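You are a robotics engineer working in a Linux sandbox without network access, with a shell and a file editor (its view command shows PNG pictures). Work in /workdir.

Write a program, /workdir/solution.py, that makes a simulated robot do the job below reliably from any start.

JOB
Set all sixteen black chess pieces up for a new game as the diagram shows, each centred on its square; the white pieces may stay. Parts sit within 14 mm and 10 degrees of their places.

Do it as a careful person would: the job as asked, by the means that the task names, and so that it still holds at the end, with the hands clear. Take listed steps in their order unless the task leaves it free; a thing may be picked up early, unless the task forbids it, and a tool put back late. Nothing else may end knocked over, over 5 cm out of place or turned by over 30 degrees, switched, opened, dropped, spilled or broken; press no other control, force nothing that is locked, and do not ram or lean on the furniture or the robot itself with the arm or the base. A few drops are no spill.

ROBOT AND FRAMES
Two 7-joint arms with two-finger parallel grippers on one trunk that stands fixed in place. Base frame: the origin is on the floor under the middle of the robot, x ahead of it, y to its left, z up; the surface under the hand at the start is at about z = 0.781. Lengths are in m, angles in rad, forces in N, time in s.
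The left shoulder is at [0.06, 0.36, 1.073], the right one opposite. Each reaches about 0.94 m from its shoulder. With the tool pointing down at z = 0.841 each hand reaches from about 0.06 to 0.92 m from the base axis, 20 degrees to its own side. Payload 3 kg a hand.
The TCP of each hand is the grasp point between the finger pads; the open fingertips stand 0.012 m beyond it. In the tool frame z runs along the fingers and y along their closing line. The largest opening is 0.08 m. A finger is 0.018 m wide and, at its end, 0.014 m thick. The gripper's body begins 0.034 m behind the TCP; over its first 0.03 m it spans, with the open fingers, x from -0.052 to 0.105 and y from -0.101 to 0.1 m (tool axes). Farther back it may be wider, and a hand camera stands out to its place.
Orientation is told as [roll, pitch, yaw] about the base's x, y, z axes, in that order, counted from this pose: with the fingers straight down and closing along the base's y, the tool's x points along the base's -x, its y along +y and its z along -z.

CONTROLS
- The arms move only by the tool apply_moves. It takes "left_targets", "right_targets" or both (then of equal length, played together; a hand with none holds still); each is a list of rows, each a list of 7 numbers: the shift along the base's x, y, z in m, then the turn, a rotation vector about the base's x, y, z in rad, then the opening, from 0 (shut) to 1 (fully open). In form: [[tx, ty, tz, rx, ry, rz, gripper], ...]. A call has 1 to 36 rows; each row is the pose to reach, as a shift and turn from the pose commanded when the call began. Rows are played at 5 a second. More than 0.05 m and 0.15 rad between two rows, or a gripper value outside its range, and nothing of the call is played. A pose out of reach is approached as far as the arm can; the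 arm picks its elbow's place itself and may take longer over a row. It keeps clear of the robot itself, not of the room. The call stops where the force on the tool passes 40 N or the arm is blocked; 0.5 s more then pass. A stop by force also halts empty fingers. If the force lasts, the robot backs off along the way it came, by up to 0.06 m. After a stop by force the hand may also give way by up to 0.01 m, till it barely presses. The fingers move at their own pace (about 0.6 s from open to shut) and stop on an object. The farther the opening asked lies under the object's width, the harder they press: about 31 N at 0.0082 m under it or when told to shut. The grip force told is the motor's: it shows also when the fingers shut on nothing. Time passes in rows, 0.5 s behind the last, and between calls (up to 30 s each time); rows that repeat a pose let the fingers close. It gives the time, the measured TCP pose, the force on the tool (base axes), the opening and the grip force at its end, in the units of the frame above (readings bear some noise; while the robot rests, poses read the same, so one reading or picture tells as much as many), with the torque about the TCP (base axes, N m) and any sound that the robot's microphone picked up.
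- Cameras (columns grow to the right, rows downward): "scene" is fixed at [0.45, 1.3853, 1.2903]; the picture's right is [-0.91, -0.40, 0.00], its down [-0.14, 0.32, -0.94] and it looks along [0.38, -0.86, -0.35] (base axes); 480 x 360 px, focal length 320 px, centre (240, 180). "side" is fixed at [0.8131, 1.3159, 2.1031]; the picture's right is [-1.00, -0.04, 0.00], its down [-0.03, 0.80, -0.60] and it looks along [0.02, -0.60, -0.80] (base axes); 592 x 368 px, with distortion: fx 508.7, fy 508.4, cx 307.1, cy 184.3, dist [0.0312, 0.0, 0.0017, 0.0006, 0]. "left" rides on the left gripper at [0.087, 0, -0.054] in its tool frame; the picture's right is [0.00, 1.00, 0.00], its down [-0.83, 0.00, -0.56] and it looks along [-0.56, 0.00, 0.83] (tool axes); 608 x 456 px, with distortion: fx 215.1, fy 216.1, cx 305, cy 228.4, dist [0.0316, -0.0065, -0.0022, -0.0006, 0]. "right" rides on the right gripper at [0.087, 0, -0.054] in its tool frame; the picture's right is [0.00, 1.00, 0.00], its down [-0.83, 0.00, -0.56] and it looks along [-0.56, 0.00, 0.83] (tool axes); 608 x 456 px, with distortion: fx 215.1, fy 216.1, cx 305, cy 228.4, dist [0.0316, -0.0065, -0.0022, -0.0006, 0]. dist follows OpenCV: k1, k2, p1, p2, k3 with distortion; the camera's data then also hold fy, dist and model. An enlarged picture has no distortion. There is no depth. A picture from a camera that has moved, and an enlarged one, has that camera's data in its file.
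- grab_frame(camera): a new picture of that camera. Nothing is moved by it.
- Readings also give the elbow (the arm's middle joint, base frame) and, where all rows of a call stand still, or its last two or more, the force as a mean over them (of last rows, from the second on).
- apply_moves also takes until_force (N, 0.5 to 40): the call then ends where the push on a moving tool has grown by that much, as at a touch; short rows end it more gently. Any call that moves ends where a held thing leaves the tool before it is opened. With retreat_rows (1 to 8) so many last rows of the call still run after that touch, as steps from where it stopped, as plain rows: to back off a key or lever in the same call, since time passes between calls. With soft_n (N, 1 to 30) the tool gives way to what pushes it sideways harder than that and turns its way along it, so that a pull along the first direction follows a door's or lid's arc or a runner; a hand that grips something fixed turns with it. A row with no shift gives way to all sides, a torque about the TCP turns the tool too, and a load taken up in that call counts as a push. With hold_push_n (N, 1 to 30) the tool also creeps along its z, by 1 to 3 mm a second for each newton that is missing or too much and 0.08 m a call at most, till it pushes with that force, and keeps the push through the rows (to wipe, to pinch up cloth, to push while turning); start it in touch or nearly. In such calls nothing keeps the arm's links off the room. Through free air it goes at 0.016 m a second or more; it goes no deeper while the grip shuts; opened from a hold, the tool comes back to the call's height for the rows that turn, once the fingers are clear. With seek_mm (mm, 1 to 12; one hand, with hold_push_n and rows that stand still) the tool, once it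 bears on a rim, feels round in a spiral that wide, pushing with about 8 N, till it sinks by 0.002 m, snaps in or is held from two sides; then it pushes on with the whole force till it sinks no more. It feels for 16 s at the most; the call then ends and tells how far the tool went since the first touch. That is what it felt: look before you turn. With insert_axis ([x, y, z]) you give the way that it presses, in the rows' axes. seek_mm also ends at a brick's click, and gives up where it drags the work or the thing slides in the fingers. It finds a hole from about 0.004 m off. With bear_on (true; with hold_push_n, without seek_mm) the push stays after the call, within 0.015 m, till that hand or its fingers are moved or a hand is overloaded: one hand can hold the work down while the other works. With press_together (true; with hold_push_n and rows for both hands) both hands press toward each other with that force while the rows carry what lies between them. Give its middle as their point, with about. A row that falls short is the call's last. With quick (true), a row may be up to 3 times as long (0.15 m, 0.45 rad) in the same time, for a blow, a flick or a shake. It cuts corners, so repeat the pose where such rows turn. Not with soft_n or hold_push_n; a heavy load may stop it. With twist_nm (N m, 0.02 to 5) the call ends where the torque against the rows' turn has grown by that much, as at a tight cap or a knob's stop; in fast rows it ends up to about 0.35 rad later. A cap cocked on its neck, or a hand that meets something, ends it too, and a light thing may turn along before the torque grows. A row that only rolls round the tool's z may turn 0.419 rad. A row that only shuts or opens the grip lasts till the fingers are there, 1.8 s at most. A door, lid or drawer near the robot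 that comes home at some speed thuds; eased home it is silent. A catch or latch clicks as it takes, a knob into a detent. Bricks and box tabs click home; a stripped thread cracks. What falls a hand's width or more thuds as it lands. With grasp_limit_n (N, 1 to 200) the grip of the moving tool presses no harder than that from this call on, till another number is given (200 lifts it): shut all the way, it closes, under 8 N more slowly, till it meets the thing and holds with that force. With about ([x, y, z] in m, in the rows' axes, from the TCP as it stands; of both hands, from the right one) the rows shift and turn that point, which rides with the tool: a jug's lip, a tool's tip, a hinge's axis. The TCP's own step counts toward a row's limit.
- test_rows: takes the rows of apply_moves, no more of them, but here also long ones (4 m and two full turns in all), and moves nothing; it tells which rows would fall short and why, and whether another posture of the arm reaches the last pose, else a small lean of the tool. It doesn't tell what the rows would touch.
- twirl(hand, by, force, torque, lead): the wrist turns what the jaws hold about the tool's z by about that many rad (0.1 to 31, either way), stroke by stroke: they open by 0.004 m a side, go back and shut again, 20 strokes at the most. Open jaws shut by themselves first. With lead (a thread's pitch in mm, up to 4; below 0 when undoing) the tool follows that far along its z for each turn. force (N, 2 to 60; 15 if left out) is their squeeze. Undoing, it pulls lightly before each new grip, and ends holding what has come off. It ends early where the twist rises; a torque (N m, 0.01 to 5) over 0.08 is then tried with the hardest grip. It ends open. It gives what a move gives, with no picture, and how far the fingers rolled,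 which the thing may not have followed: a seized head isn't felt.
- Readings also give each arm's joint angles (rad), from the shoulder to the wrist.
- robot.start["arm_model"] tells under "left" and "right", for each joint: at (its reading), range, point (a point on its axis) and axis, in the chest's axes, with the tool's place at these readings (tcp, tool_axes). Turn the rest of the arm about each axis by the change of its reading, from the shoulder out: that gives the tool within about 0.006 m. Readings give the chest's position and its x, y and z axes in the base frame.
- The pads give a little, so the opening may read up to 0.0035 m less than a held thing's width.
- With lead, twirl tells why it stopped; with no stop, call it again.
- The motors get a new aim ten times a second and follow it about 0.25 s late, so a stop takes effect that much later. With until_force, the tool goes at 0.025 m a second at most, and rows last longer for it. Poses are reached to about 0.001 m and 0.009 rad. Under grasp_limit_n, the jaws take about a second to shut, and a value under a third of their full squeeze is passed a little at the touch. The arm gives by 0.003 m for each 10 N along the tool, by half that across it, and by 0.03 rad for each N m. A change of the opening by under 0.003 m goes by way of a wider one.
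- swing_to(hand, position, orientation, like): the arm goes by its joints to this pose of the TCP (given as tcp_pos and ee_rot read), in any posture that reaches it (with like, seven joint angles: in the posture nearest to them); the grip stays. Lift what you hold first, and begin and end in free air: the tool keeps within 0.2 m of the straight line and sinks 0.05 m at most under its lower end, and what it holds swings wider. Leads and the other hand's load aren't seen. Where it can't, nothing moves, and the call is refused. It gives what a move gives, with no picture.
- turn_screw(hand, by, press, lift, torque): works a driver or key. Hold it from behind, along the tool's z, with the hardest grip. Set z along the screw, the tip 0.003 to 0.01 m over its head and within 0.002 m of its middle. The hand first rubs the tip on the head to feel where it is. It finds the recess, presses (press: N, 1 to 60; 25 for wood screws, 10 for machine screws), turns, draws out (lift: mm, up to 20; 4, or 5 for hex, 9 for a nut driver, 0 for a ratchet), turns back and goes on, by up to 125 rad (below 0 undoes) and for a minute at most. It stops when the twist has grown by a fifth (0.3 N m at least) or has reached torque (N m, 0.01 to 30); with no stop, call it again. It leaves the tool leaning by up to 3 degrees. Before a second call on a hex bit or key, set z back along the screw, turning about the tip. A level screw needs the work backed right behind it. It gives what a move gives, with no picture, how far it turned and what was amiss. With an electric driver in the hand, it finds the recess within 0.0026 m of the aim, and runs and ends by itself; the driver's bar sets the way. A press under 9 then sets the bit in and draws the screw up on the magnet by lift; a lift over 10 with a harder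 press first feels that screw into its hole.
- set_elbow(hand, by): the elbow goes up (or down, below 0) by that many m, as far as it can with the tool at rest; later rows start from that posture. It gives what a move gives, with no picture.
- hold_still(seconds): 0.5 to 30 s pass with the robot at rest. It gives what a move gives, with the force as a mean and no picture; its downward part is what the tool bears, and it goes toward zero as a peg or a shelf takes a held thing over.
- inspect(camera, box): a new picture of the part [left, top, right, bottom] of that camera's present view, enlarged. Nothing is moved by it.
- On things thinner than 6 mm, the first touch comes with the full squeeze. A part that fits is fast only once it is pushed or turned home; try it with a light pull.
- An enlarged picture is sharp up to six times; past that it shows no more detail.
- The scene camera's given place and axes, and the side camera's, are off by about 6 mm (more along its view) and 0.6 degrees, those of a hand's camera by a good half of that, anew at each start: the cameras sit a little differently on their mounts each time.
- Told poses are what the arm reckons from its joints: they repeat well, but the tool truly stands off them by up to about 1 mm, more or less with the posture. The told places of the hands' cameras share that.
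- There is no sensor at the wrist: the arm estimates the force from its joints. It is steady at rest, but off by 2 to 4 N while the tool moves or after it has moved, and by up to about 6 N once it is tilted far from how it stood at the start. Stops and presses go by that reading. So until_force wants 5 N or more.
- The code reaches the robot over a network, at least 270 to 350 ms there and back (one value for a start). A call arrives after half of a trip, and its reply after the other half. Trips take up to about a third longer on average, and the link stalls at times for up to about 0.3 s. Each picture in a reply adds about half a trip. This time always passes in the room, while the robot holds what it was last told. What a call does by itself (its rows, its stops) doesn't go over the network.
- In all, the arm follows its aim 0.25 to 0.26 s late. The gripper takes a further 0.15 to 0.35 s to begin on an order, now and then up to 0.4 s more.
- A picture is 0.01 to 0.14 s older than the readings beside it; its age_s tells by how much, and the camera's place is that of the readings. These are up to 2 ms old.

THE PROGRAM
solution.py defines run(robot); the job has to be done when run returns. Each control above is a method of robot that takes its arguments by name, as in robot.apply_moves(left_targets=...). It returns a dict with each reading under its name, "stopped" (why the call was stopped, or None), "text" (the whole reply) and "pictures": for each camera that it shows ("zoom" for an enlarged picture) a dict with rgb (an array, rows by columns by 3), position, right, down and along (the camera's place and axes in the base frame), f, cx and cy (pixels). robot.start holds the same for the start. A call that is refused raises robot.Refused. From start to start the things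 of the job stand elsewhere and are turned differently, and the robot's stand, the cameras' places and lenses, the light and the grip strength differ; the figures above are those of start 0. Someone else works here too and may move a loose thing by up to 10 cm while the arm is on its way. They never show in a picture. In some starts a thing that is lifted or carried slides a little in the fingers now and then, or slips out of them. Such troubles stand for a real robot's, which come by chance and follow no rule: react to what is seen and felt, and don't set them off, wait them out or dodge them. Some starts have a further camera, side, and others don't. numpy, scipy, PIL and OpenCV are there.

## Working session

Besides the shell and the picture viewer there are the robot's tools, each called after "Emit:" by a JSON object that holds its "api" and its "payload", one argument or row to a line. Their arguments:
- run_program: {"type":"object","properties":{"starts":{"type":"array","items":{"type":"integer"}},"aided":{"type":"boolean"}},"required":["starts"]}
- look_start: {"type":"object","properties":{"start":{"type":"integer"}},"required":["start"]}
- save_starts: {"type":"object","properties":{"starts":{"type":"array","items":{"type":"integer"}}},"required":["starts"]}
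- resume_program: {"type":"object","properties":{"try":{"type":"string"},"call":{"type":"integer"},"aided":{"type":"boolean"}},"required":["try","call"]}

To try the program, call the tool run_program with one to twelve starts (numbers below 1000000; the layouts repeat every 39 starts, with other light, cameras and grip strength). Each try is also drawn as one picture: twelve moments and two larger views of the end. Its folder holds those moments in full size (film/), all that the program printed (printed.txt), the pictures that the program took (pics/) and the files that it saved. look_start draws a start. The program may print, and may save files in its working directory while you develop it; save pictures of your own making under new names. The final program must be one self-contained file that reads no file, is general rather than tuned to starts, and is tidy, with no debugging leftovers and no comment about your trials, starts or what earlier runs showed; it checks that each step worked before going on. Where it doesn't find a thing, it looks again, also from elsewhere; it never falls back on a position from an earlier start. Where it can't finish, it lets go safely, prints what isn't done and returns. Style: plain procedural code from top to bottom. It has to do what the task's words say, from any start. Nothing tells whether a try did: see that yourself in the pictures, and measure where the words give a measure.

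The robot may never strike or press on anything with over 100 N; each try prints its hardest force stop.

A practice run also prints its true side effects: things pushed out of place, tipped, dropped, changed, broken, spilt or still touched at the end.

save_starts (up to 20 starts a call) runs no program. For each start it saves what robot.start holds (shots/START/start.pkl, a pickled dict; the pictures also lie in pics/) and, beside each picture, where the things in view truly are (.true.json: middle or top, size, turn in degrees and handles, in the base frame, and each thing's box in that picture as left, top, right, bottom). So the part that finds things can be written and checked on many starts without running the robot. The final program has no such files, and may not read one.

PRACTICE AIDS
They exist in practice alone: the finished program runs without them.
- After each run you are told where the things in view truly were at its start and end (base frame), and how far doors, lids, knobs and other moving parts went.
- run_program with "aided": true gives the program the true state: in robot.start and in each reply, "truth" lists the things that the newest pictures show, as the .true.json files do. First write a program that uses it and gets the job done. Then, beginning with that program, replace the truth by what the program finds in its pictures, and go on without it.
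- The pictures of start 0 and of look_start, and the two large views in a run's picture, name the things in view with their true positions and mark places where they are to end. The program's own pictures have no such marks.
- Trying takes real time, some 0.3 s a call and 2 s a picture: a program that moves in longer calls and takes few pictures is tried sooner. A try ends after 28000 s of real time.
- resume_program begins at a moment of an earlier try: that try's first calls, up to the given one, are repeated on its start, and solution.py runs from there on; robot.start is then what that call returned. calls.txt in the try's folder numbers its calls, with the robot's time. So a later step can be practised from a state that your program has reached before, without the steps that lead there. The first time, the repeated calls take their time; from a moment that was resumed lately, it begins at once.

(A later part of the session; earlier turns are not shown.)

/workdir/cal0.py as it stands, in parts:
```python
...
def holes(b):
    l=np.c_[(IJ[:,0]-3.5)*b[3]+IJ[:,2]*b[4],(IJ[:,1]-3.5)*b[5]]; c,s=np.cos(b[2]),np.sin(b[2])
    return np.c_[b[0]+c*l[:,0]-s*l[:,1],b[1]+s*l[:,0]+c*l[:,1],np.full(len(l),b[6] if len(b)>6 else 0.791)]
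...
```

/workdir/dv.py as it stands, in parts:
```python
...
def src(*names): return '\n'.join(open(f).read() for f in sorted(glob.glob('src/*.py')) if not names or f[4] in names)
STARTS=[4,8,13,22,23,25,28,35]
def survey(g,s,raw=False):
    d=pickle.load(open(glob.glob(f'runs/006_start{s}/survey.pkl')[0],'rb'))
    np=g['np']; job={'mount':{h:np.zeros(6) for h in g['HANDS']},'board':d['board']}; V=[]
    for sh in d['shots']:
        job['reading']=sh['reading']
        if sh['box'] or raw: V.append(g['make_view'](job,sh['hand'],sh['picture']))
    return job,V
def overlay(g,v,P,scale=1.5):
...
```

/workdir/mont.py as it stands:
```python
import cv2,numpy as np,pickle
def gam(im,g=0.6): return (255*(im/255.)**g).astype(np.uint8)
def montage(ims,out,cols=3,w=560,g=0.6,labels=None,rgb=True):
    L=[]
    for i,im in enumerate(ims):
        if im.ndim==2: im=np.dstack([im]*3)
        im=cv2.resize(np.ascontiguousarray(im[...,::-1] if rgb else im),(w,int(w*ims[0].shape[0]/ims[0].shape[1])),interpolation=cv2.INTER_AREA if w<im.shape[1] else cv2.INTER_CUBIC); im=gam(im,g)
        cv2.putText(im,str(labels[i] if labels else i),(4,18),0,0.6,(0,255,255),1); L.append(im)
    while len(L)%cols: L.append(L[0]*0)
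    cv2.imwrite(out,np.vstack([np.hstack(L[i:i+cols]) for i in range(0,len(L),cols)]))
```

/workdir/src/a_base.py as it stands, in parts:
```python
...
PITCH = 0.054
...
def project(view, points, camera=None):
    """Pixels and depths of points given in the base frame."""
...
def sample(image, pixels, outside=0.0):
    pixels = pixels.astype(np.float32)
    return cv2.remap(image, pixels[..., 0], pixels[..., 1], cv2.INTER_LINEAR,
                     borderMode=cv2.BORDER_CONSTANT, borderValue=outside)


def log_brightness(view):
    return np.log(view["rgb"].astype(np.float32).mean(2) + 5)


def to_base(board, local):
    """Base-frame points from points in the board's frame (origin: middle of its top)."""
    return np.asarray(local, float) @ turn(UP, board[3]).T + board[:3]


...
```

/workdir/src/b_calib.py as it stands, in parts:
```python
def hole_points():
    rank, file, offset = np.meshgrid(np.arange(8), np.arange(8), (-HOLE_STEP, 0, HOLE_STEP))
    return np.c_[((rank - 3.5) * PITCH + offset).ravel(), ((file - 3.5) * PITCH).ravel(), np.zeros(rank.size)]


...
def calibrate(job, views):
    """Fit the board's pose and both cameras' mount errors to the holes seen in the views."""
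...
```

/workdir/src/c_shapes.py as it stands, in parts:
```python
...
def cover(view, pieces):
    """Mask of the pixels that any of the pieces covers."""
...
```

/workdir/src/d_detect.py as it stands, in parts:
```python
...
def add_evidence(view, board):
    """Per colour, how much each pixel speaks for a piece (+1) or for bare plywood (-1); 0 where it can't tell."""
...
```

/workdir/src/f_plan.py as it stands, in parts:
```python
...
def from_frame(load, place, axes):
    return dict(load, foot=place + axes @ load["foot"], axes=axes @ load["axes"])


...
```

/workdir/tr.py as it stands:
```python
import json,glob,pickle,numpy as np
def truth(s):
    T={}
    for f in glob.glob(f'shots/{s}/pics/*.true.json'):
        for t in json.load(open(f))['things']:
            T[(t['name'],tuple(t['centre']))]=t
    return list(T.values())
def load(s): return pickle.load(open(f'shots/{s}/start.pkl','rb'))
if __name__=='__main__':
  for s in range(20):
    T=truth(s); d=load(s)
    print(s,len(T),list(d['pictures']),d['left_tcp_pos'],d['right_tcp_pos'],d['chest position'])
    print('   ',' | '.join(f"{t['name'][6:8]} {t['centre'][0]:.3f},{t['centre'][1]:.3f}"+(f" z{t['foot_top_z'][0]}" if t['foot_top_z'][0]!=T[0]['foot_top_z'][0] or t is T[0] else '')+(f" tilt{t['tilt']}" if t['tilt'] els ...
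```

```bash
cd /workdir; cut -c1-200 runs/007_start0/printed.txt | head -95; ls runs/007_start0
```

```text
[28s #18] SURVEY True views 0.. board [0.8   0.05  0.791 0.   ] cpu 10 black 16 todo 16
    bqueen [22.3, -28.5, 0.0] tilt 0 | bbishop [18.2, 24.2, 0.0] tilt 0 | brook [-29.0, 93.5, 0.0] tilt 0 | bknight [-98.3, -134.0, 0.0] tilt 0 az -14 | bking [-205.2, 158.0, 0.0] tilt 0 | bbishop [-1
[28s #18] MOVE bbishop [-108.5, -76.5, 0.0] tilt 0 square left -> [-189.0, -81.0] yaw -60>-60 lean 0>0 cost 0.3
    confirm v8 True shift [-1.   1.4] purity 0.96 stray 17 bbishop [-109.5, -75.1, 0.0] tilt 0
    pick True err [0.1 0.3 0.3] [ 0.1 -0. ] gap 13.3 exp 14.4 F [-0.3, 2.1, 1.6] q [ 0.3   0.9   0.35  1.34 -0.34  0.96 -0.33]
    in hand v9 clear True gap 13.3 dfoot [-1.8 -0.1  0.6] dlean -2.9 side -0.4 lift 9
    confirm v10 True shift [-0.4  1.5] purity 0.90 stray 22 bbishop [-189.4, -79.5, 1.1] tilt 0
[53s #28] MOVE brook [-208.0, -35.8, 0.0] tilt 0 square left -> [-189.0, -189.0] yaw -60>-60 lean 0>0 cost 1.1
    confirm v11 True shift [-1.8  1.5] purity 0.86 stray 21 brook [-209.8, -34.3, 0.0] tilt 0
    pick True err [ 0.8 -0.  -1.1] [-0.1 -0.2] gap 17.7 exp 20.0 F [0.1, 0.9, 2.5] q [ 0.23  0.61  0.36  1.88 -0.32  0.71 -0.27]
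    in hand v12 clear True gap 17.3 dfoot [ 5.  -0.9  0.2] dlean -13.7 side 2.6 lift 11
    confirm v13 True shift [-0.3 -1.8] purity 0.81 stray 39 brook [-189.3, -190.8, -0.6] tilt 0
[70s #38] MOVE bking [-205.2, 158.0, 0.0] tilt 0 square left -> [-189.0, -27.0] yaw -60>-60 lean -10>-10 cost 0.9
    confirm v14 True shift [-0.8  2.3] purity 0.93 stray 21 bking [-206.0, 160.3, 0.0] tilt 0
    pick True err [ 0.3  0.7 -0.5] [0.1 0.1] gap 16.7 exp 17.6 F [0.2, 0.9, 1.4] q [ 0.01  0.4   0.29  2.1  -0.32  0.81 -0.52]
    in hand v15 clear True gap 16.7 dfoot [ 5.3 -1.2 -1.6] dlean 4.4 side 2.2 lift 10
    confirm v16 True shift [-1.5  0.7] purity 0.94 stray 0 bking [-190.5, -26.3, 0.0] tilt 0
[87s #48] MOVE bknight [-98.3, -134.0, 0.0] tilt 0 az -14 square left -> [-189.0, -135.0] yaw -194>-90 lean -10>-10 cost 1.6
    confirm v17 True shift [0.9 0.7] purity 0.76 stray 65 bknight [-97.4, -133.3, 0.0] tilt 0 az -20
    pick True err [0.1 0.1 0.6] [-0.1 -0.4] gap 14.3 exp 13.5 F [0.5, 1.7, 0.4] q [ 0.18  1.05  0.63  1.25 -0.76  0.88 -2.53]
    in hand v18 clear True gap 14.3 dfoot [ 2.4 -2.5 10.4] dlean -10.4 side 5.2 lift 10
    confirm v19 True shift [-0.8  5.6] purity 0.84 stray 0 bknight [-189.8, -129.4, 0.8] tilt 0 az 90
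[110s #60] MOVE bpawn [-97.8, 28.2, 0.0] tilt 0 square left -> [-135.0, 27.0] yaw -120>-120 lean 0>0 cost 2.3
    confirm v20 True shift [1.2 1.5] purity 0.88 stray 4 bpawn [-96.6, 29.7, 0.0] tilt 0
    pick True err [-0.2 -0.5  0.6] [-0.1  0.1] gap 13.6 exp 14.8 F [-0.8, 1.0, 1.9] q [ 0.06  0.83  0.43  1.55 -0.42  0.84 -1.45]
    in hand v21 clear True gap 13.6 dfoot [-3.8 -1.5  2.8] dlean -8.7 side 4.6 lift 9
    confirm v22 True shift [-0.3  0.8] purity 0.88 stray 0 bpawn [-135.3, 27.8, 1.2] tilt 0
[125s #70] MOVE bpawn [-69.5, 201.8, 0.0] tilt 0 square left -> [-135.0, 189.0] yaw -135>-135 lean 10>10 cost 2.5
    confirm v23 True shift [0.4 0. ] purity 0.88 stray 34 bpawn [-69.1, 201.8, 0.0] tilt 0
    pick True err [-0.5  0.4 -0.1] [ 0.2 -0.2] gap 13.3 exp 14.8 F [0.2, 0.8, 0.5] q [-0.29  0.84  0.52  1.57 -0.31  0.94 -2.07]
    in hand v24 clear True gap 13.3 dfoot [-4.9 -1.5  1.1] dlean -6.0 side 5.6 lift 10
    confirm v25 True shift [-1.5  0.3] purity 0.86 stray 30 bpawn [-136.5, 189.3, 0.8] tilt 0
[141s #80] MOVE bknight [-18.0, 215.5, 0.0] tilt 0 az -146 square left -> [-189.0, 135.0] yaw 34>-90 lean -10>-10 cost 2.5
    confirm v26 True shift [-1.5 -1.8] purity 0.75 stray 19 bknight [-19.5, 213.7, 0.0] tilt 0 az -155
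    pick True err [ 0.2 -0.5 -2. ] [ 0.  -0.3] gap 14.6 exp 13.5 F [0.3, 0.3, 1.4] q [0.06 0.94 0.08 1.2  0.03 1.16 0.54]
    in hand v27 clear True gap 13.6 dfoot [-2.6 -1.2 14. ] dlean -3.2 side 3.6 lift 12
[163s #90]     travel True left stopped None at [ 0.612  0.186  0.845 -1.568 -0.178] goal [ 0.611  0.186  0.84  -1.57  -0.175] gap 0.0136 F [-2.2, 3.4, 11.1] q [-0.02  0.49  0.37  2.04 -0.5   0.76 -0.
    confirm v28 True shift [0. 3.] purity 0.85 stray 33 bknight [-189.0, 138.0, -1.3] tilt 0 az 90
[166s #93] MOVE bpawn [-93.0, 139.0, 0.0] tilt 0 square left -> [-135.0, 135.0] yaw -45>-45 lean -10>-10 cost 2.5
    confirm v29 True shift [-0.8  1.2] purity 0.94 stray 36 bpawn [-93.8, 140.2, 0.0] tilt 0
    pick True err [-0.4 -0.3  0.1] [ 0.1 -0.1] gap 13.6 exp 14.8 F [-0.6, 2.2, 0.5] q [ 0.07  0.77  0.25  1.57 -0.31  1.   -0.32]
    in hand v30 clear True gap 13.6 dfoot [-1.4  1.1 -0.4] dlean -6.4 side -4.2 lift 10
    confirm v31 True shift [0.  0.8] purity 0.91 stray 29 bpawn [-135.0, 135.8, 0.9] tilt 0
[182s #103] MOVE bpawn [-77.0, 93.0, 0.0] tilt 0 square left -> [-135.0, 81.0] yaw -45>-60 lean 0>0 cost 2.5
    confirm v32 True shift [-1.2  0.8] purity 0.91 stray 0 bpawn [-78.2, 93.8, 0.0] tilt 0
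    pick True err [-0.3  0.6  0.3] [-0.1  0.3] gap 13.6 exp 14.8 F [-0.3, 0.0, 2.7] q [ 0.06  0.78  0.3   1.59 -0.29  0.8  -0.3 ]
    in hand v33 clear True gap 13.6 dfoot [-4.4 -0.   1.4] dlean -6.4 side 0.2 lift 10
    confirm v34 True shift [-0.7  1.2] purity 0.91 stray 39 bpawn [-135.7, 82.2, 1.2] tilt 0
[197s #113] MOVE bpawn [-81.8, -198.0, 0.0] tilt 0 square right -> [-135.0, -135.0] yaw 0>0 lean 0>0 cost 2.9
    confirm v35 True shift [-0.3 -0.8] purity 0.89 stray 19 bpawn [-82.1, -198.8, 0.0] tilt 0
    pick True err [0.1 0.8 1.1] [-0.1  0.3] gap 13.6 exp 14.8 F [-0.3, 1.0, -0.6] q [ 0.02  0.78  0.34  1.61 -0.33  0.8   0.5 ]
    in hand v36 clear True gap 13.6 dfoot [-2.3  0.5 -0.2] dlean -8.7 side -1.9 lift 9
    confirm v37 True shift [0.  0.7] purity 0.88 stray 21 bpawn [-135.0, -134.3, 1.6] tilt 0
[217s #124] MOVE bpawn [-17.0, -199.2, 0.0] tilt 0 square right -> [-135.0, -189.0] yaw -15>-30 lean 0>0 cost 2.8
    confirm v38 True shift [-0.4  0. ] purity 0.89 stray 28 bpawn [-17.4, -199.2, 0.0] tilt 0
    pick True err [-0.1  0.   0.3] [-0.2 -0.2] gap 13.6 exp 14.8 F [-0.1, 1.4, 1.9] q [ 0.1   0.97  0.27  1.23 -0.27  0.98  0.68]
    in hand v39 clear False gap 13.6 dfoot [6.  3.  5.6] dlean -0.0 side -5.4 lift 10
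    confirm v40 True shift [0.3 1.2] purity 0.91 stray 0 bpawn [-134.7, -187.8, 0.4] tilt 0
[233s #134] MOVE bpawn [-39.7, -144.0, 0.0] tilt 0 square right -> [-135.0, -81.0] yaw 0>0 lean 0>0 cost 3.9
    confirm v41 True shift [-0.7 -0.7] purity 0.89 stray 12 bpawn [-40.4, -144.7, 0.0] tilt 0
    pick True err [-0.1 -0.3  0.2] [-0.3  0.2] gap 13.6 exp 14.8 F [-0.3, 0.6, -0.5] q [ 0.13  0.96  0.33  1.28 -0.33  0.96  0.52]
    in hand v42 clear True gap 13.6 dfoot [-5.1  1.5  1.9] dlean -10.7 side -8.6 lift 17
    confirm v43 True shift [-0.8  1.5] purity 0.87 stray 11 bpawn [-135.8, -79.5, 0.8] tilt 0
[249s #144] MOVE brook [-29.0, 93.5, 0.0] tilt 0 square left -> [-189.0, 189.0] yaw -90>-75 lean -10>-10 cost 4.0
    confirm v44 True shift [0.3 1.2] purity 0.90 stray 0 brook [-28.7, 94.7, 0.0] tilt 0
    pick True err [0.  0.1 0.7] [-0.1 -0.1] gap 17.7 exp 20.0 F [-1.0, 1.4, 1.4] q [ 0.1   0.97  0.35  1.21 -0.51  1.11 -1.  ]
    in hand v45 clear True gap 17.7 dfoot [-2.3  0.   0.1] dlean 1.2 side -0.3 lift 65
    confirm v46 True shift [-0.7  0. ] purity 0.93 stray 32 brook [-189.7, 189.0, 1.0] tilt 0
[274s #156] MOVE bbishop [18.2, 24.2, 0.0] tilt 0 square left -> [-189.0, 81.0] yaw -60>-120 lean 20>20 cost 4.2
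    confirm v47 True shift [-0.3  1.8] purity 0.93 stray 0 bbishop [17.9, 26.0, 0.0] tilt 0
    pick True err [ 0.  -0.5 -0.6] [ 0.6 -0. ] gap 13.3 exp 14.4 F [-0.2, 0.8, 1.6] q [ 0.05  1.05  0.42  1.2  -0.17  0.69 -0.7 ]
    in hand v48 clear True gap 13.3 dfoot [-5.5 -0.1  3.8] dlean -6.6 side -0.2 lift 65
    confirm v49 True shift [-0.7 -0.7] purity 0.85 stray 15 bbishop [-189.7, 80.3, 0.2] tilt 0
[292s #166] MOVE bqueen [22.3, -28.5, 0.0] tilt 0 square left -> [-189.0, 27.0] yaw -30>-120 lean 20>20 cost 5.1
    confirm v50 True shift [-1.   0.7] purity 0.90 stray 0 bqueen [21.3, -27.8, 0.0] tilt 0
    pick True err [-0.2  0.4 -0.1] [ 0.1 -0.1] gap 17.3 exp 17.6 F [0.0, 1.3, 1.3] q [ 0.27  1.04  0.22  1.12 -0.21  0.65 -0.02]
    in hand v51 clear True gap 17.3 dfoot [-2.4 -0.6  0.5] dlean 1.3 side -1.1 lift 64
    confirm v52 True shift [-1.5  0.3] purity 0.89 stray 0 bqueen [-190.5, 27.3, 0.6] tilt 0
[312s #176] MOVE bpawn [-29.0, -17.3, 0.0] tilt 0 square left -> [-135.0, -27.0] yaw -135>0 lean -20>-20 cost 6.6
    confirm v53 True shift [0.4 0.8] purity 0.87 stray 0 bpawn [-28.6, -16.5, 0.0] tilt 0
    pick True err [-0.5 -0.4  0. ] [-0.1  0.1] gap 13.6 exp 14.8 F [0.9, 1.4, 0.4] q [ 0.23  1.07  0.42  1.12 -0.84  1.03 -1.47]
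    in hand v54 clear True gap 13.6 dfoot [-1.1 -1.4 -0.2] dlean -0.2 side 8.2 lift 38
    confirm v55 True shift [-1.2  1.1] purity 0.87 stray 26 bpawn [-136.2, -25.9, 0.3] tilt 0
[359s #204] SURVEY True views 56.. board [ 0.8    0.051  0.793 -0.002] cpu 6 black 16 todo 1
    bking [-189.0, -28.5, 0.0] tilt 0 | bqueen [-191.7, 26.0, 0.0] tilt 0 | bbishop [-188.5, -81.8, 0.0] tilt 0 | bknight [-188.5, 136.8, 0.0] tilt 0 az -101 | bknight [-190.0, -131.0, 0.0] tilt 0 az 
[359s #204] MOVE bpawn [-135.2, -133.4, 0.1] tilt 7 az -20 square right -> [-135.0, -135.0] yaw 135>135 lean 0>0 cost 2.3
    confirm v64 True shift [-0.3 -2.3] purity 0.93 stray 32 bpawn [-135.5, -135.7, 0.1] tilt 7 az -20
    pick True err [ 0.2 -0.3  0.7] [-0.3 -0. ] gap 13.6 exp 15.6 F [0.3, 1.6, -0.5] q [-0.31  0.95  0.87  1.68 -0.87  0.95 -1.44]
    in hand v65 clear True gap 13.6 dfoot [ 0.4  0.5 -1.2] dlean 1.4 side -4.9 lift 10
    confirm v66 True shift [0.8 0.7] purity 0.78 stray 30 bpawn [-134.2, -134.3, 0.1] tilt 0
[411s #232] SURVEY True views 67.. board [ 0.8    0.05   0.791 -0.003] cpu 5 black 16 todo 0
    bqueen [-191.7, 26.7, 0.0] tilt 0 | bking [-189.0, -28.5, 0.0] tilt 0 | bbishop [-188.5, -81.8, 0.0] tilt 0 | bknight [-189.2, 136.8, 0.0] tilt 0 az -101 | bknight [-190.0, -130.3, 0.0] tilt 0 az 
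END calls 233 views 75
calls.txt
film
film.png
log.pkl
pics
printed.txt
solution.py
```

View /workdir/runs/007_start0/film.png

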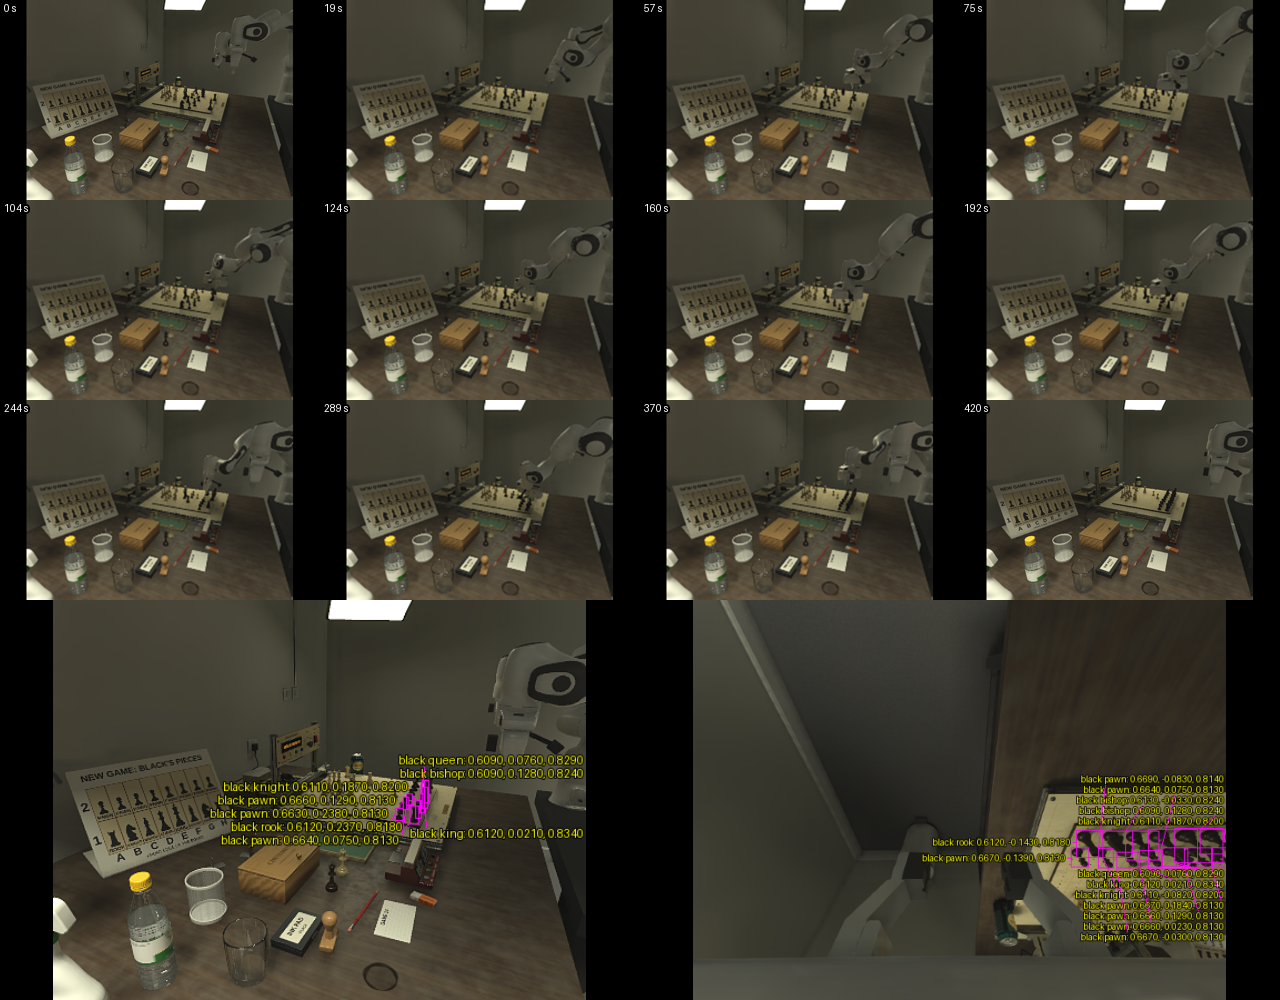

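```bash
cd /workdir; cat >> dv.py <<'EOF'
def runlog(g,name):
    np,cv2=g['np'],g['cv2']
    L=pickle.load(open(glob.glob(f'runs/{name}*/log.pkl')[0],'rb'))
    for e in L['views']:
        v=e['view']; v['rgb']=cv2.imdecode(v['rgb'],1); h,w=v['rgb'].shape[:2]; v['free']=np.unpackbits(v['free'])[:h*w].reshape(h,w)>0
        v['camera']=g['camera_of'](v,(e['mount'] if e['mount']['left'].any() else L['views'][-1]['mount'])[v['hand']])
    return L
def crop(g,v,p,size,out=300):
    np,cv2=g['np'],g['cv2']; u,d=g['project'](v,np.array(p)); r=size/2*v['fx']/d; k=out/(2*r)
    return cv2.warpAffine(v['rgb'],np.array([[k,0,out/2-k*u[0]],[0,k,out/2-k*u[1]]]),(out,out),flags=cv2.INTER_CUBIC)
EOF
cat > t10.py <<'EOF'
from dv import *
exec(src('a','b','c','d','e','f'))
L=runlog(globals(),'007_start0'); E=L['views']; b=E[10]['board']
p=to_base(b,[-0.135,-0.135,0])
ks=[0,1,2,3,11,17,19,35,36,37,38,41,64,65,66,71,72,73]
montage([crop(globals(),E[k]['view'],p,0.09) for k in ks],'v/pin.png',6,300,labels=ks)
ks=[9,12,15,18,21,27,39,42,48]
ims=[]
for k in ks:
    e=E[k]; v=e['view']; add_evidence(v,b); pc=from_frame(e['load'],*v['tool'])
    im=overlay(globals(),v,[pc],1); im[...,2]=np.where(v['black']>0,200,im[...,2]); im[~v['free']]//=2; ims.append(im)
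montage(ims,'v/inhand.png',3,608,labels=ks,g=1)
EOF
python t10.py
```

```text
(no output)
```

View /workdir/v/pin.png

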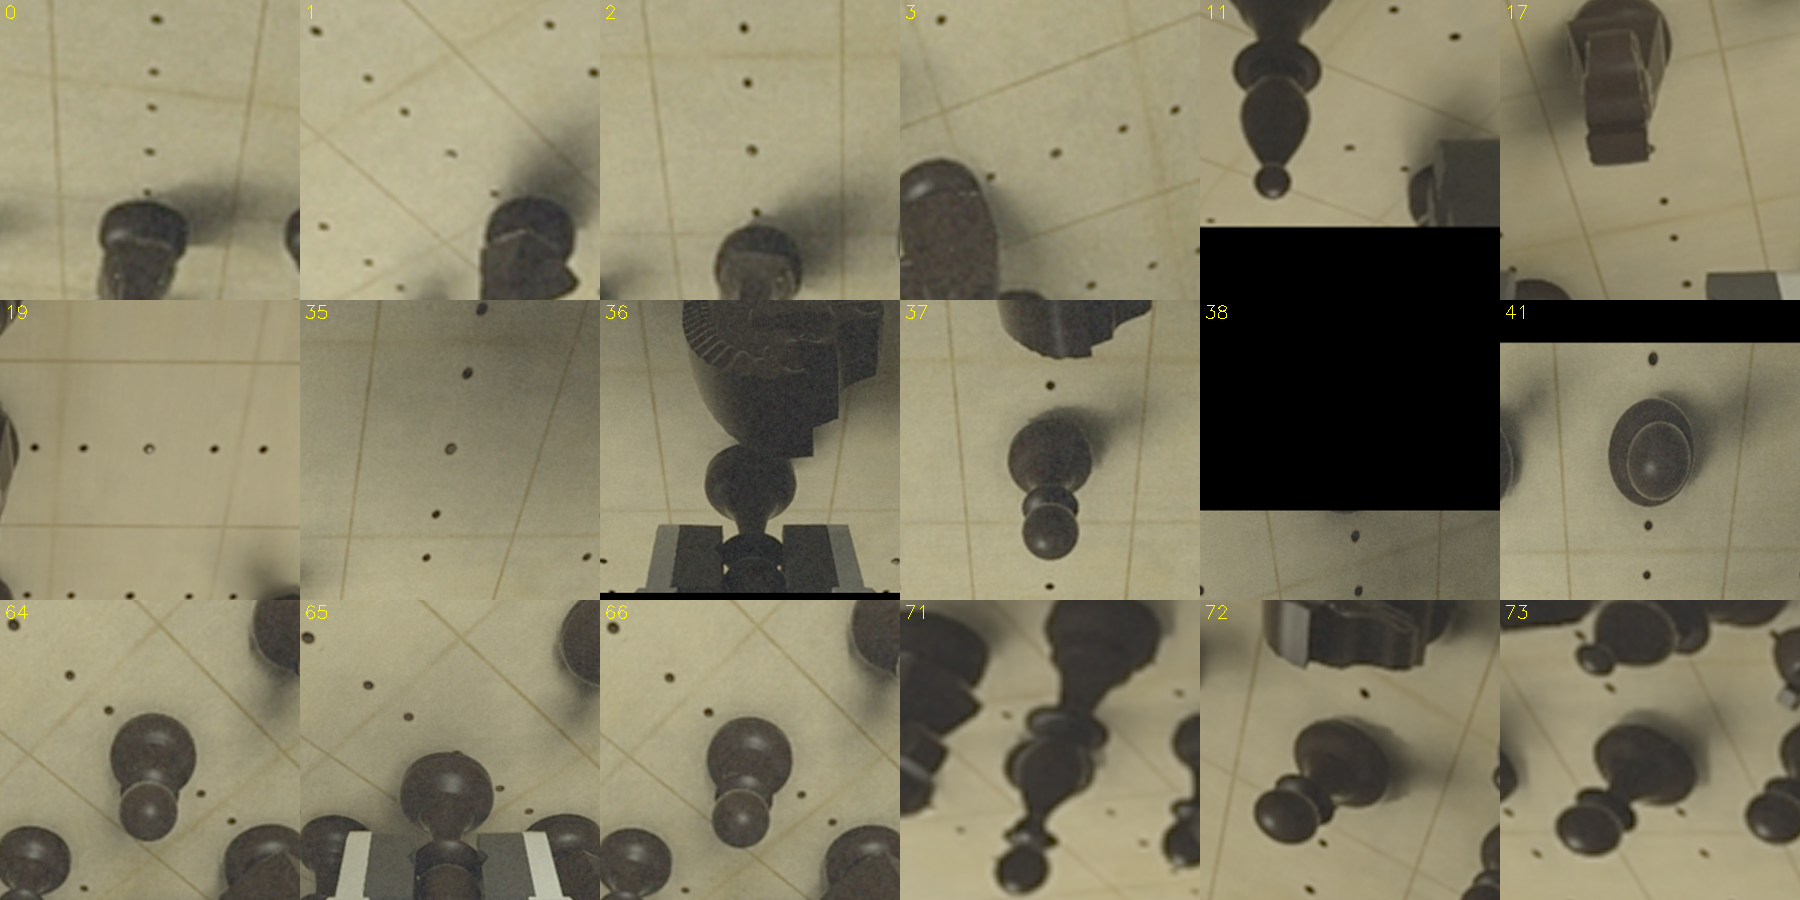

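View /workdir/v/inhand.png

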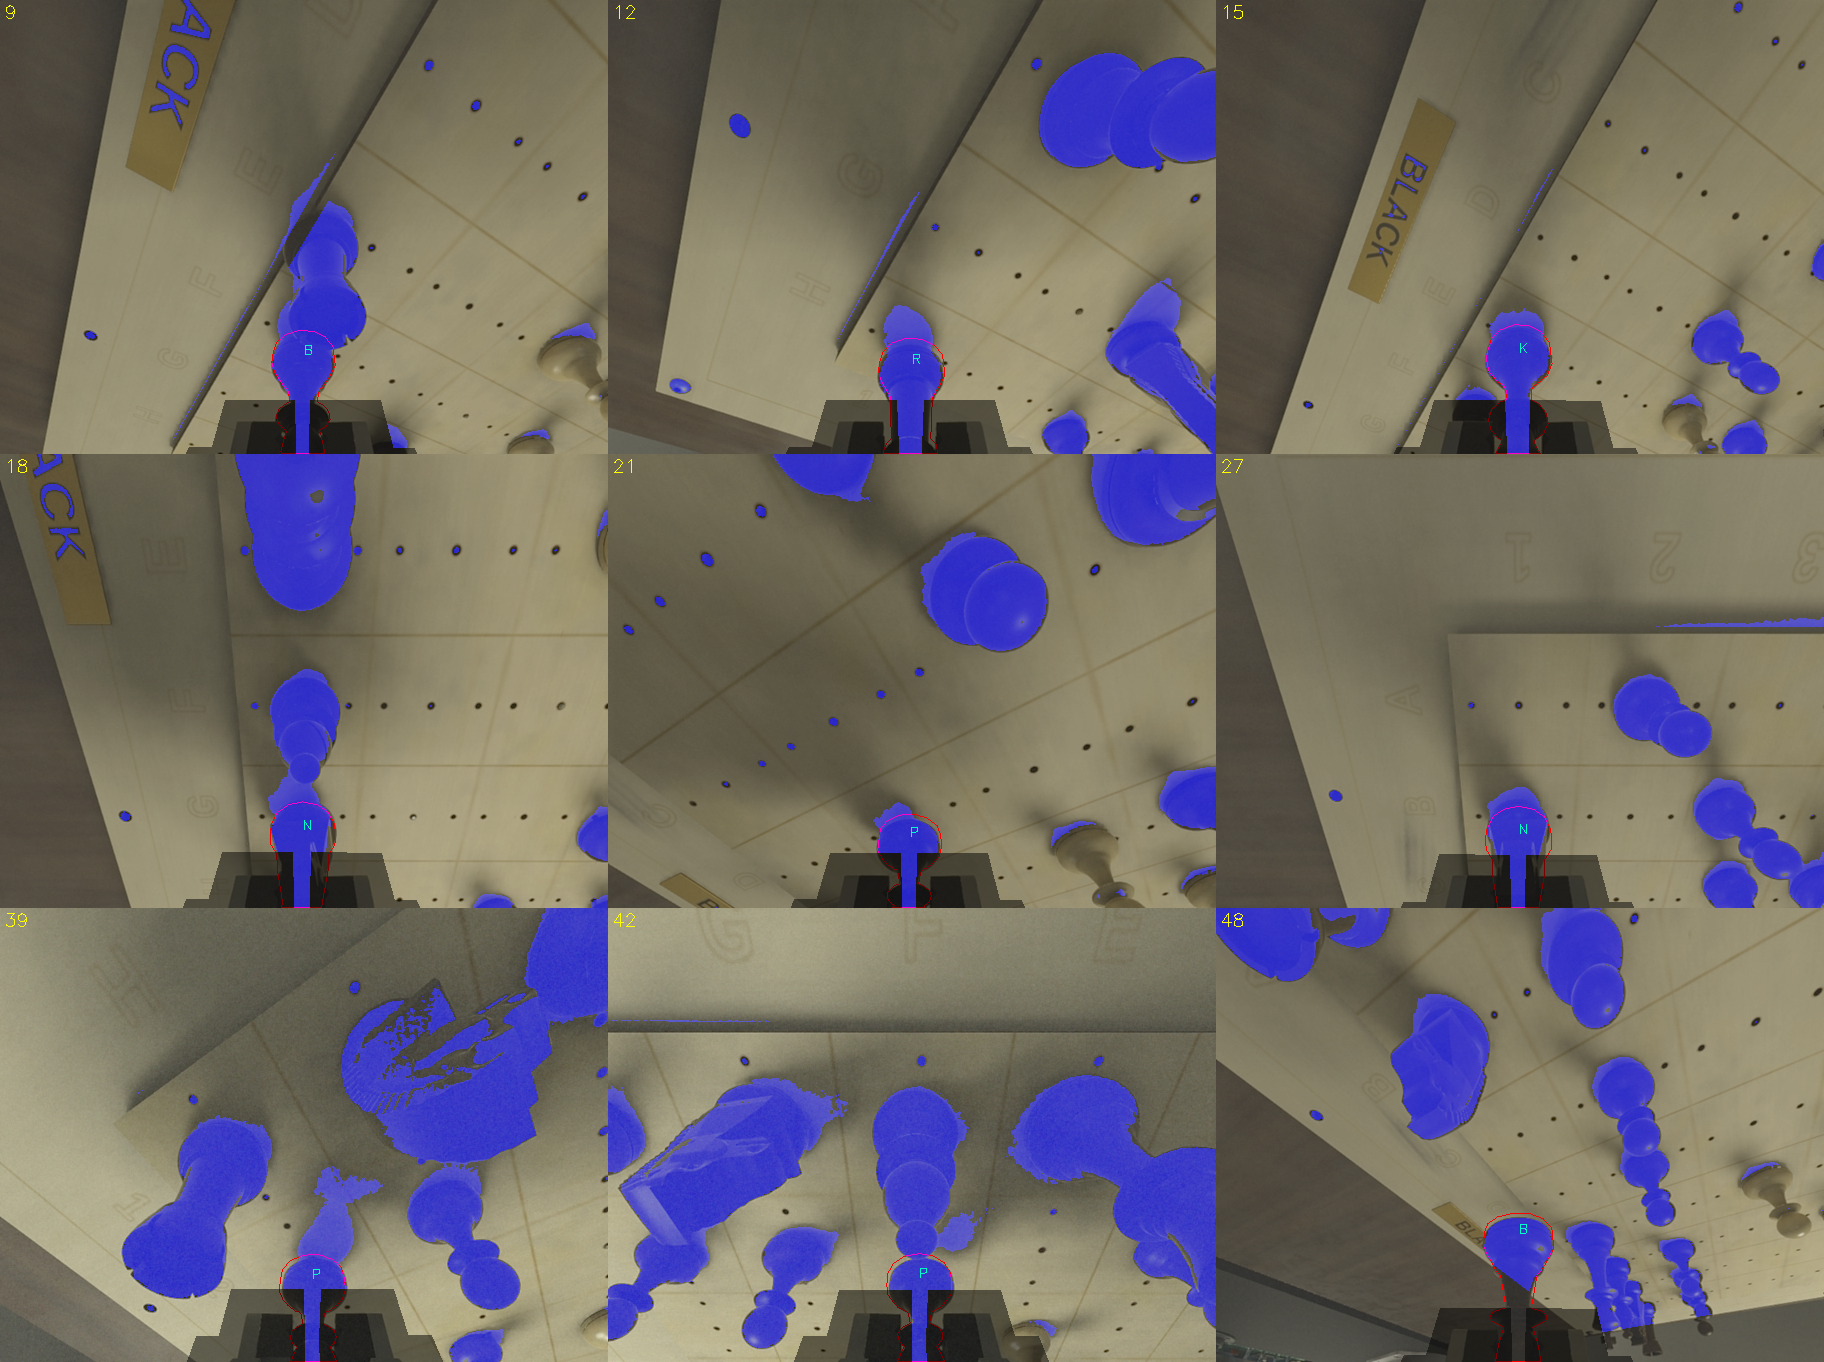

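```bash
cd /workdir; cat > t11.py <<'EOF'
from dv import *
exec(src('a','b','c','d','e','f'))
H=hole_points()
for s in STARTS:
    job,V=survey(globals(),s); calibrate(job,V); b=job['board']
    for v in V: add_evidence(v,b)
    R=[]
    for v in V:
        u,d=project(v,to_base(b,H)[None]); lb=cv2.GaussianBlur(log_brightness(v),(0,0),0.8)
        r=cv2.GaussianBlur(lb,(0,0),3.5)-lb
        ok=cv2.erode(((v['black']<-0.99)&(v['white']<0)).astype(np.uint8)|(cv2.morphologyEx((v['black']>-0.99).astype(np.uint8),cv2.MORPH_OPEN,np.ones((7,7)))==0)&v['free']&(v['white']<0.5),np.ones((9,9)))
        x=sample(cv2.dilate(r,np.ones((3,3))),u)[0]; o=sample(ok.astype(np.float32),u)[0]>0.99
        x=x*d[0]**1.5; x=np.where(o,x/np.median(x[o]),np.nan); R.append(x)
    R=np.array(R); n=np.isfinite(R).sum(0); m=np.nanmedian(R,0)
    print(s,[( 'ABCDEFGH'[int(round(3.5-H[i,1]/PITCH))]+str(int(round(H[i,0]/PITCH+4.5))),int(round((H[i,0]/PITCH+3.5-round(H[i,0]/PITCH+3.5))*2.7)),round(float(m[i]),2)) for i in np.argsort(np.where(n>=2,m,9))[:12] if H[i,0]<0.06])
EOF
python t11.py 2>/dev/null
python - <<'EOF'
import sys; sys.path.insert(0,'/workdir')
import os; os.chdir('/workdir')
from tr import *
for s in range(39):
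    for t in truth(s):
        if 0<t['tilt']<30: print(s,t['name'],t['centre'],t['tilt'],t['foot_top_z'])
EOF
```

```text
4 [('E5', -1, 0.57)]
8 [('E5', -1, 0.6), ('G5', 1, 0.63), ('D3', 1, 0.77)]
13 [('A4', -1, 0.67), ('F4', -1, 0.7), ('D5', 1, 0.72), ('G5', 1, 0.72)]
22 [('F5', -1, 0.67), ('F5', 1, 0.71)]
23 [('C5', 1, 0.25), ('D2', 1, 0.62), ('F4', 1, 0.64), ('H5', 1, 0.68)]
25 [('C5', -1, 0.71), ('A4', -1, 0.71), ('B5', -1, 0.76)]
28 [('G5', -1, 0.65), ('B5', -1, 0.66)]
35 [('A5', -1, 0.57), ('D4', -1, 0.64), ('E5', 1, 0.76), ('G5', 1, 0.77)]
1 black rook [0.584, -0.049, 0.818] 1 [0.791, 0.844]
26 black pawn [0.804, -0.18, 0.815] 12 [0.79, 0.84]
28 black pawn [0.8, -0.181, 0.815] 12 [0.79, 0.84]
29 black pawn [0.793, -0.189, 0.814] 9 [0.79, 0.839]
34 black pawn [0.794, -0.186, 0.815] 10 [0.79, 0.839]
35 black pawn [0.8, -0.193, 0.815] 14 [0.79, 0.84]
```

```bash
cd /workdir; python - <<'EOF'
from dv import *
from tr import load
import numpy as np
ims=[]
for s in range(39):
    im=np.asarray(load(s)['pictures']['scene']['rgb']); ims.append(im[110:280,0:230])
montage(ims[:20],'v/card.png',5,380,labels=list(range(39)))
EOF
```

```text
(no output)
```

View /workdir/v/card.png

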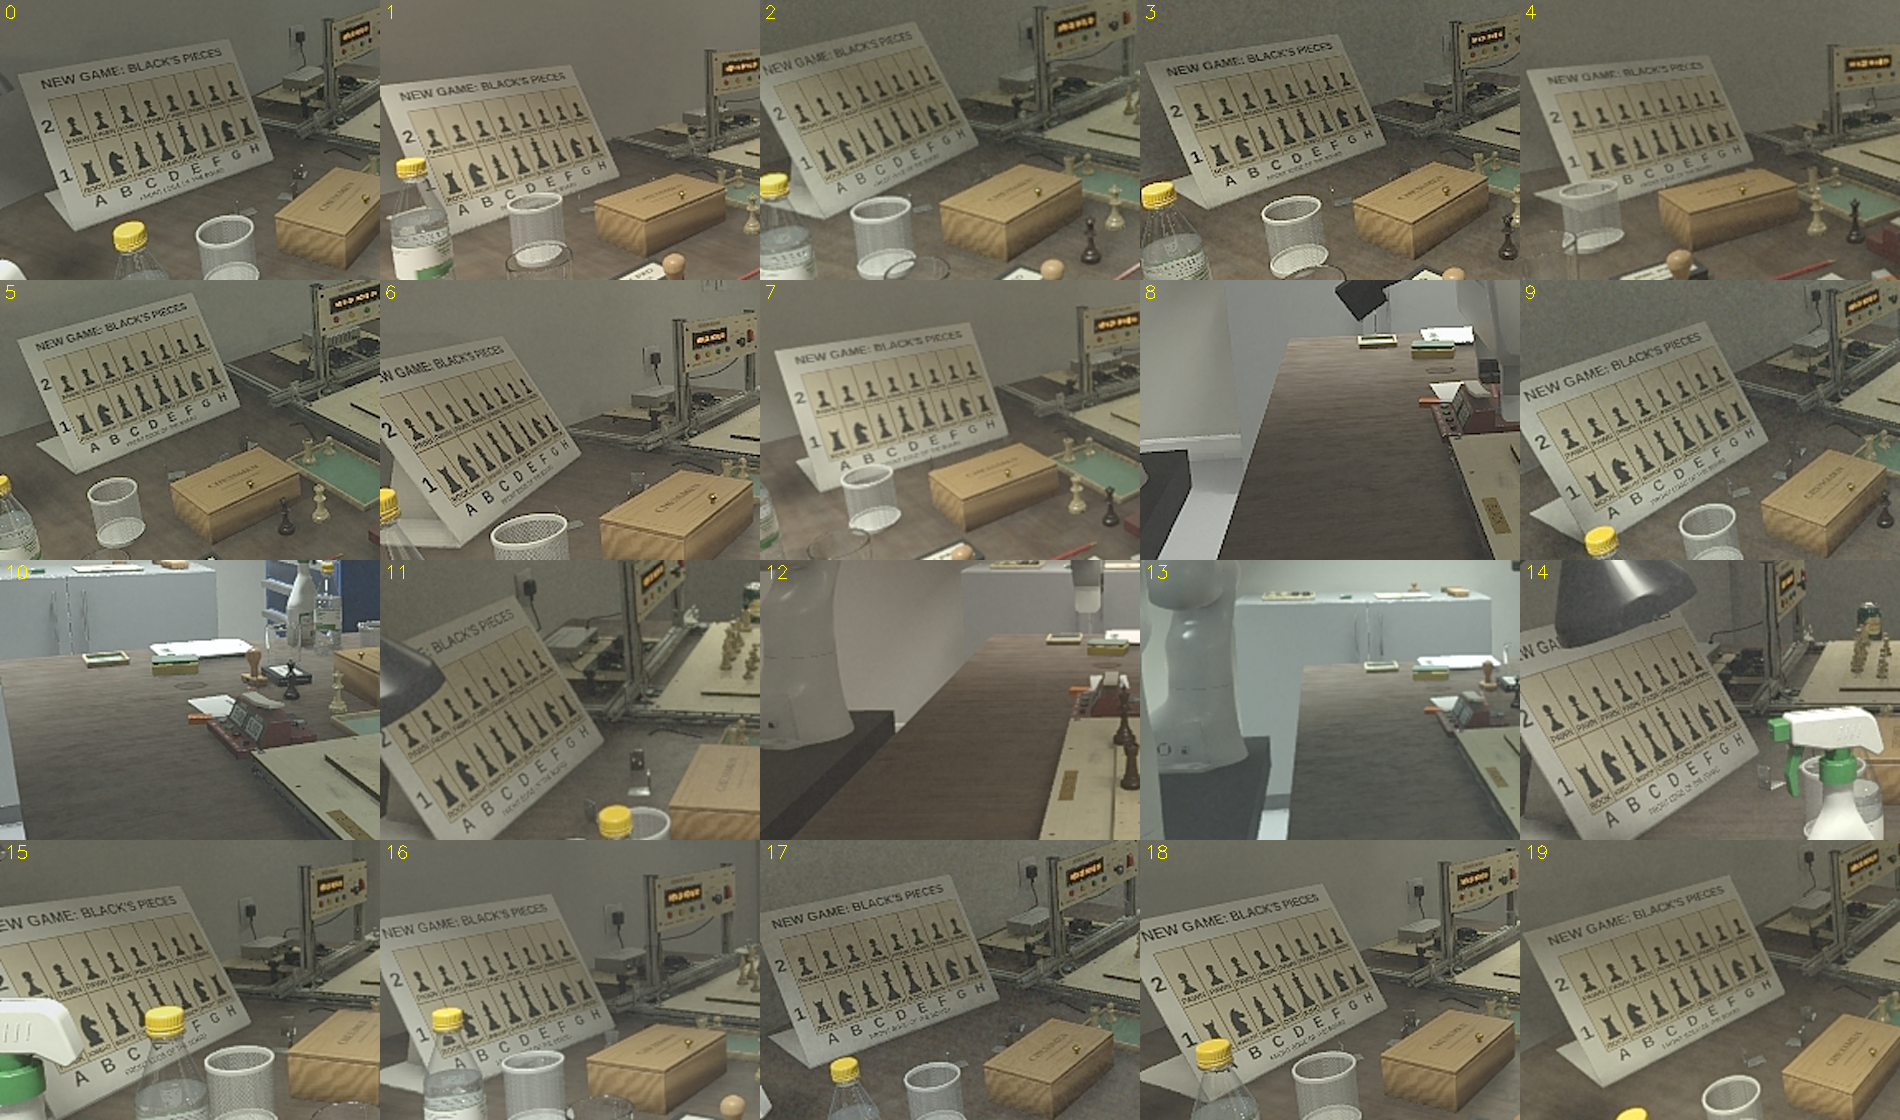

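```bash
cd /workdir; cat > t12.py <<'EOF'
from dv import *
exec(src('a','b','c','d','e','f'))
L=runlog(globals(),sys.argv[1]); E=L['views']
H=hole_points(); H=H[(H[:,0]<0.06)]
off=np.stack([*np.meshgrid(np.linspace(.005,-.005,50),np.linspace(.005,-.005,50),indexing='ij'),np.zeros((50,50))],-1)
best={}
for e in E[8:]:
    v=e['view']; b=e['board']; cov=cv2.dilate(cover(v,e['pieces']),np.ones((25,25)))|~v['free']
    u,d=project(v,to_base(b,H))
    for i in range(len(H)):
        x,y=u[i].astype(int)
        if 20<x<588 and 20<y<434 and not cov[y,x]:
            im=sample(v['rgb'],project(v,to_base(b,H[i]+off))[0]); q=d[i]**2/(v['camera'][0][2]-b[2])*(1+im[:8].std()/im.mean()*0)/im.mean()**0.5
            if q<best.get(i,(9,))[0] and im.mean()>70: best[i]=(q,im)
out=np.zeros((15*50,8*50*1,3),np.uint8)
for i,(q,im) in best.items():
    f=int(round(3.5-H[i,1]/PITCH)); r=int(round(H[i,0]/PITCH+3.5)); k=int(round((H[i,0]/PITCH+3.5-r)*2.7))
    row=14-(r*3+k+1); out[row*50:row*50+50,f*50:f*50+50]=np.clip(im*(190/np.median(im)),0,255)
for r in range(6): out[max(0,r*150-1):r*150+1]=0
cv2.imwrite('v/holes.png',cv2.resize(out[...,::-1],None,fx=1.4,fy=1.4))
EOF
python t12.py 007_start0
```

```text
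(no output)
```

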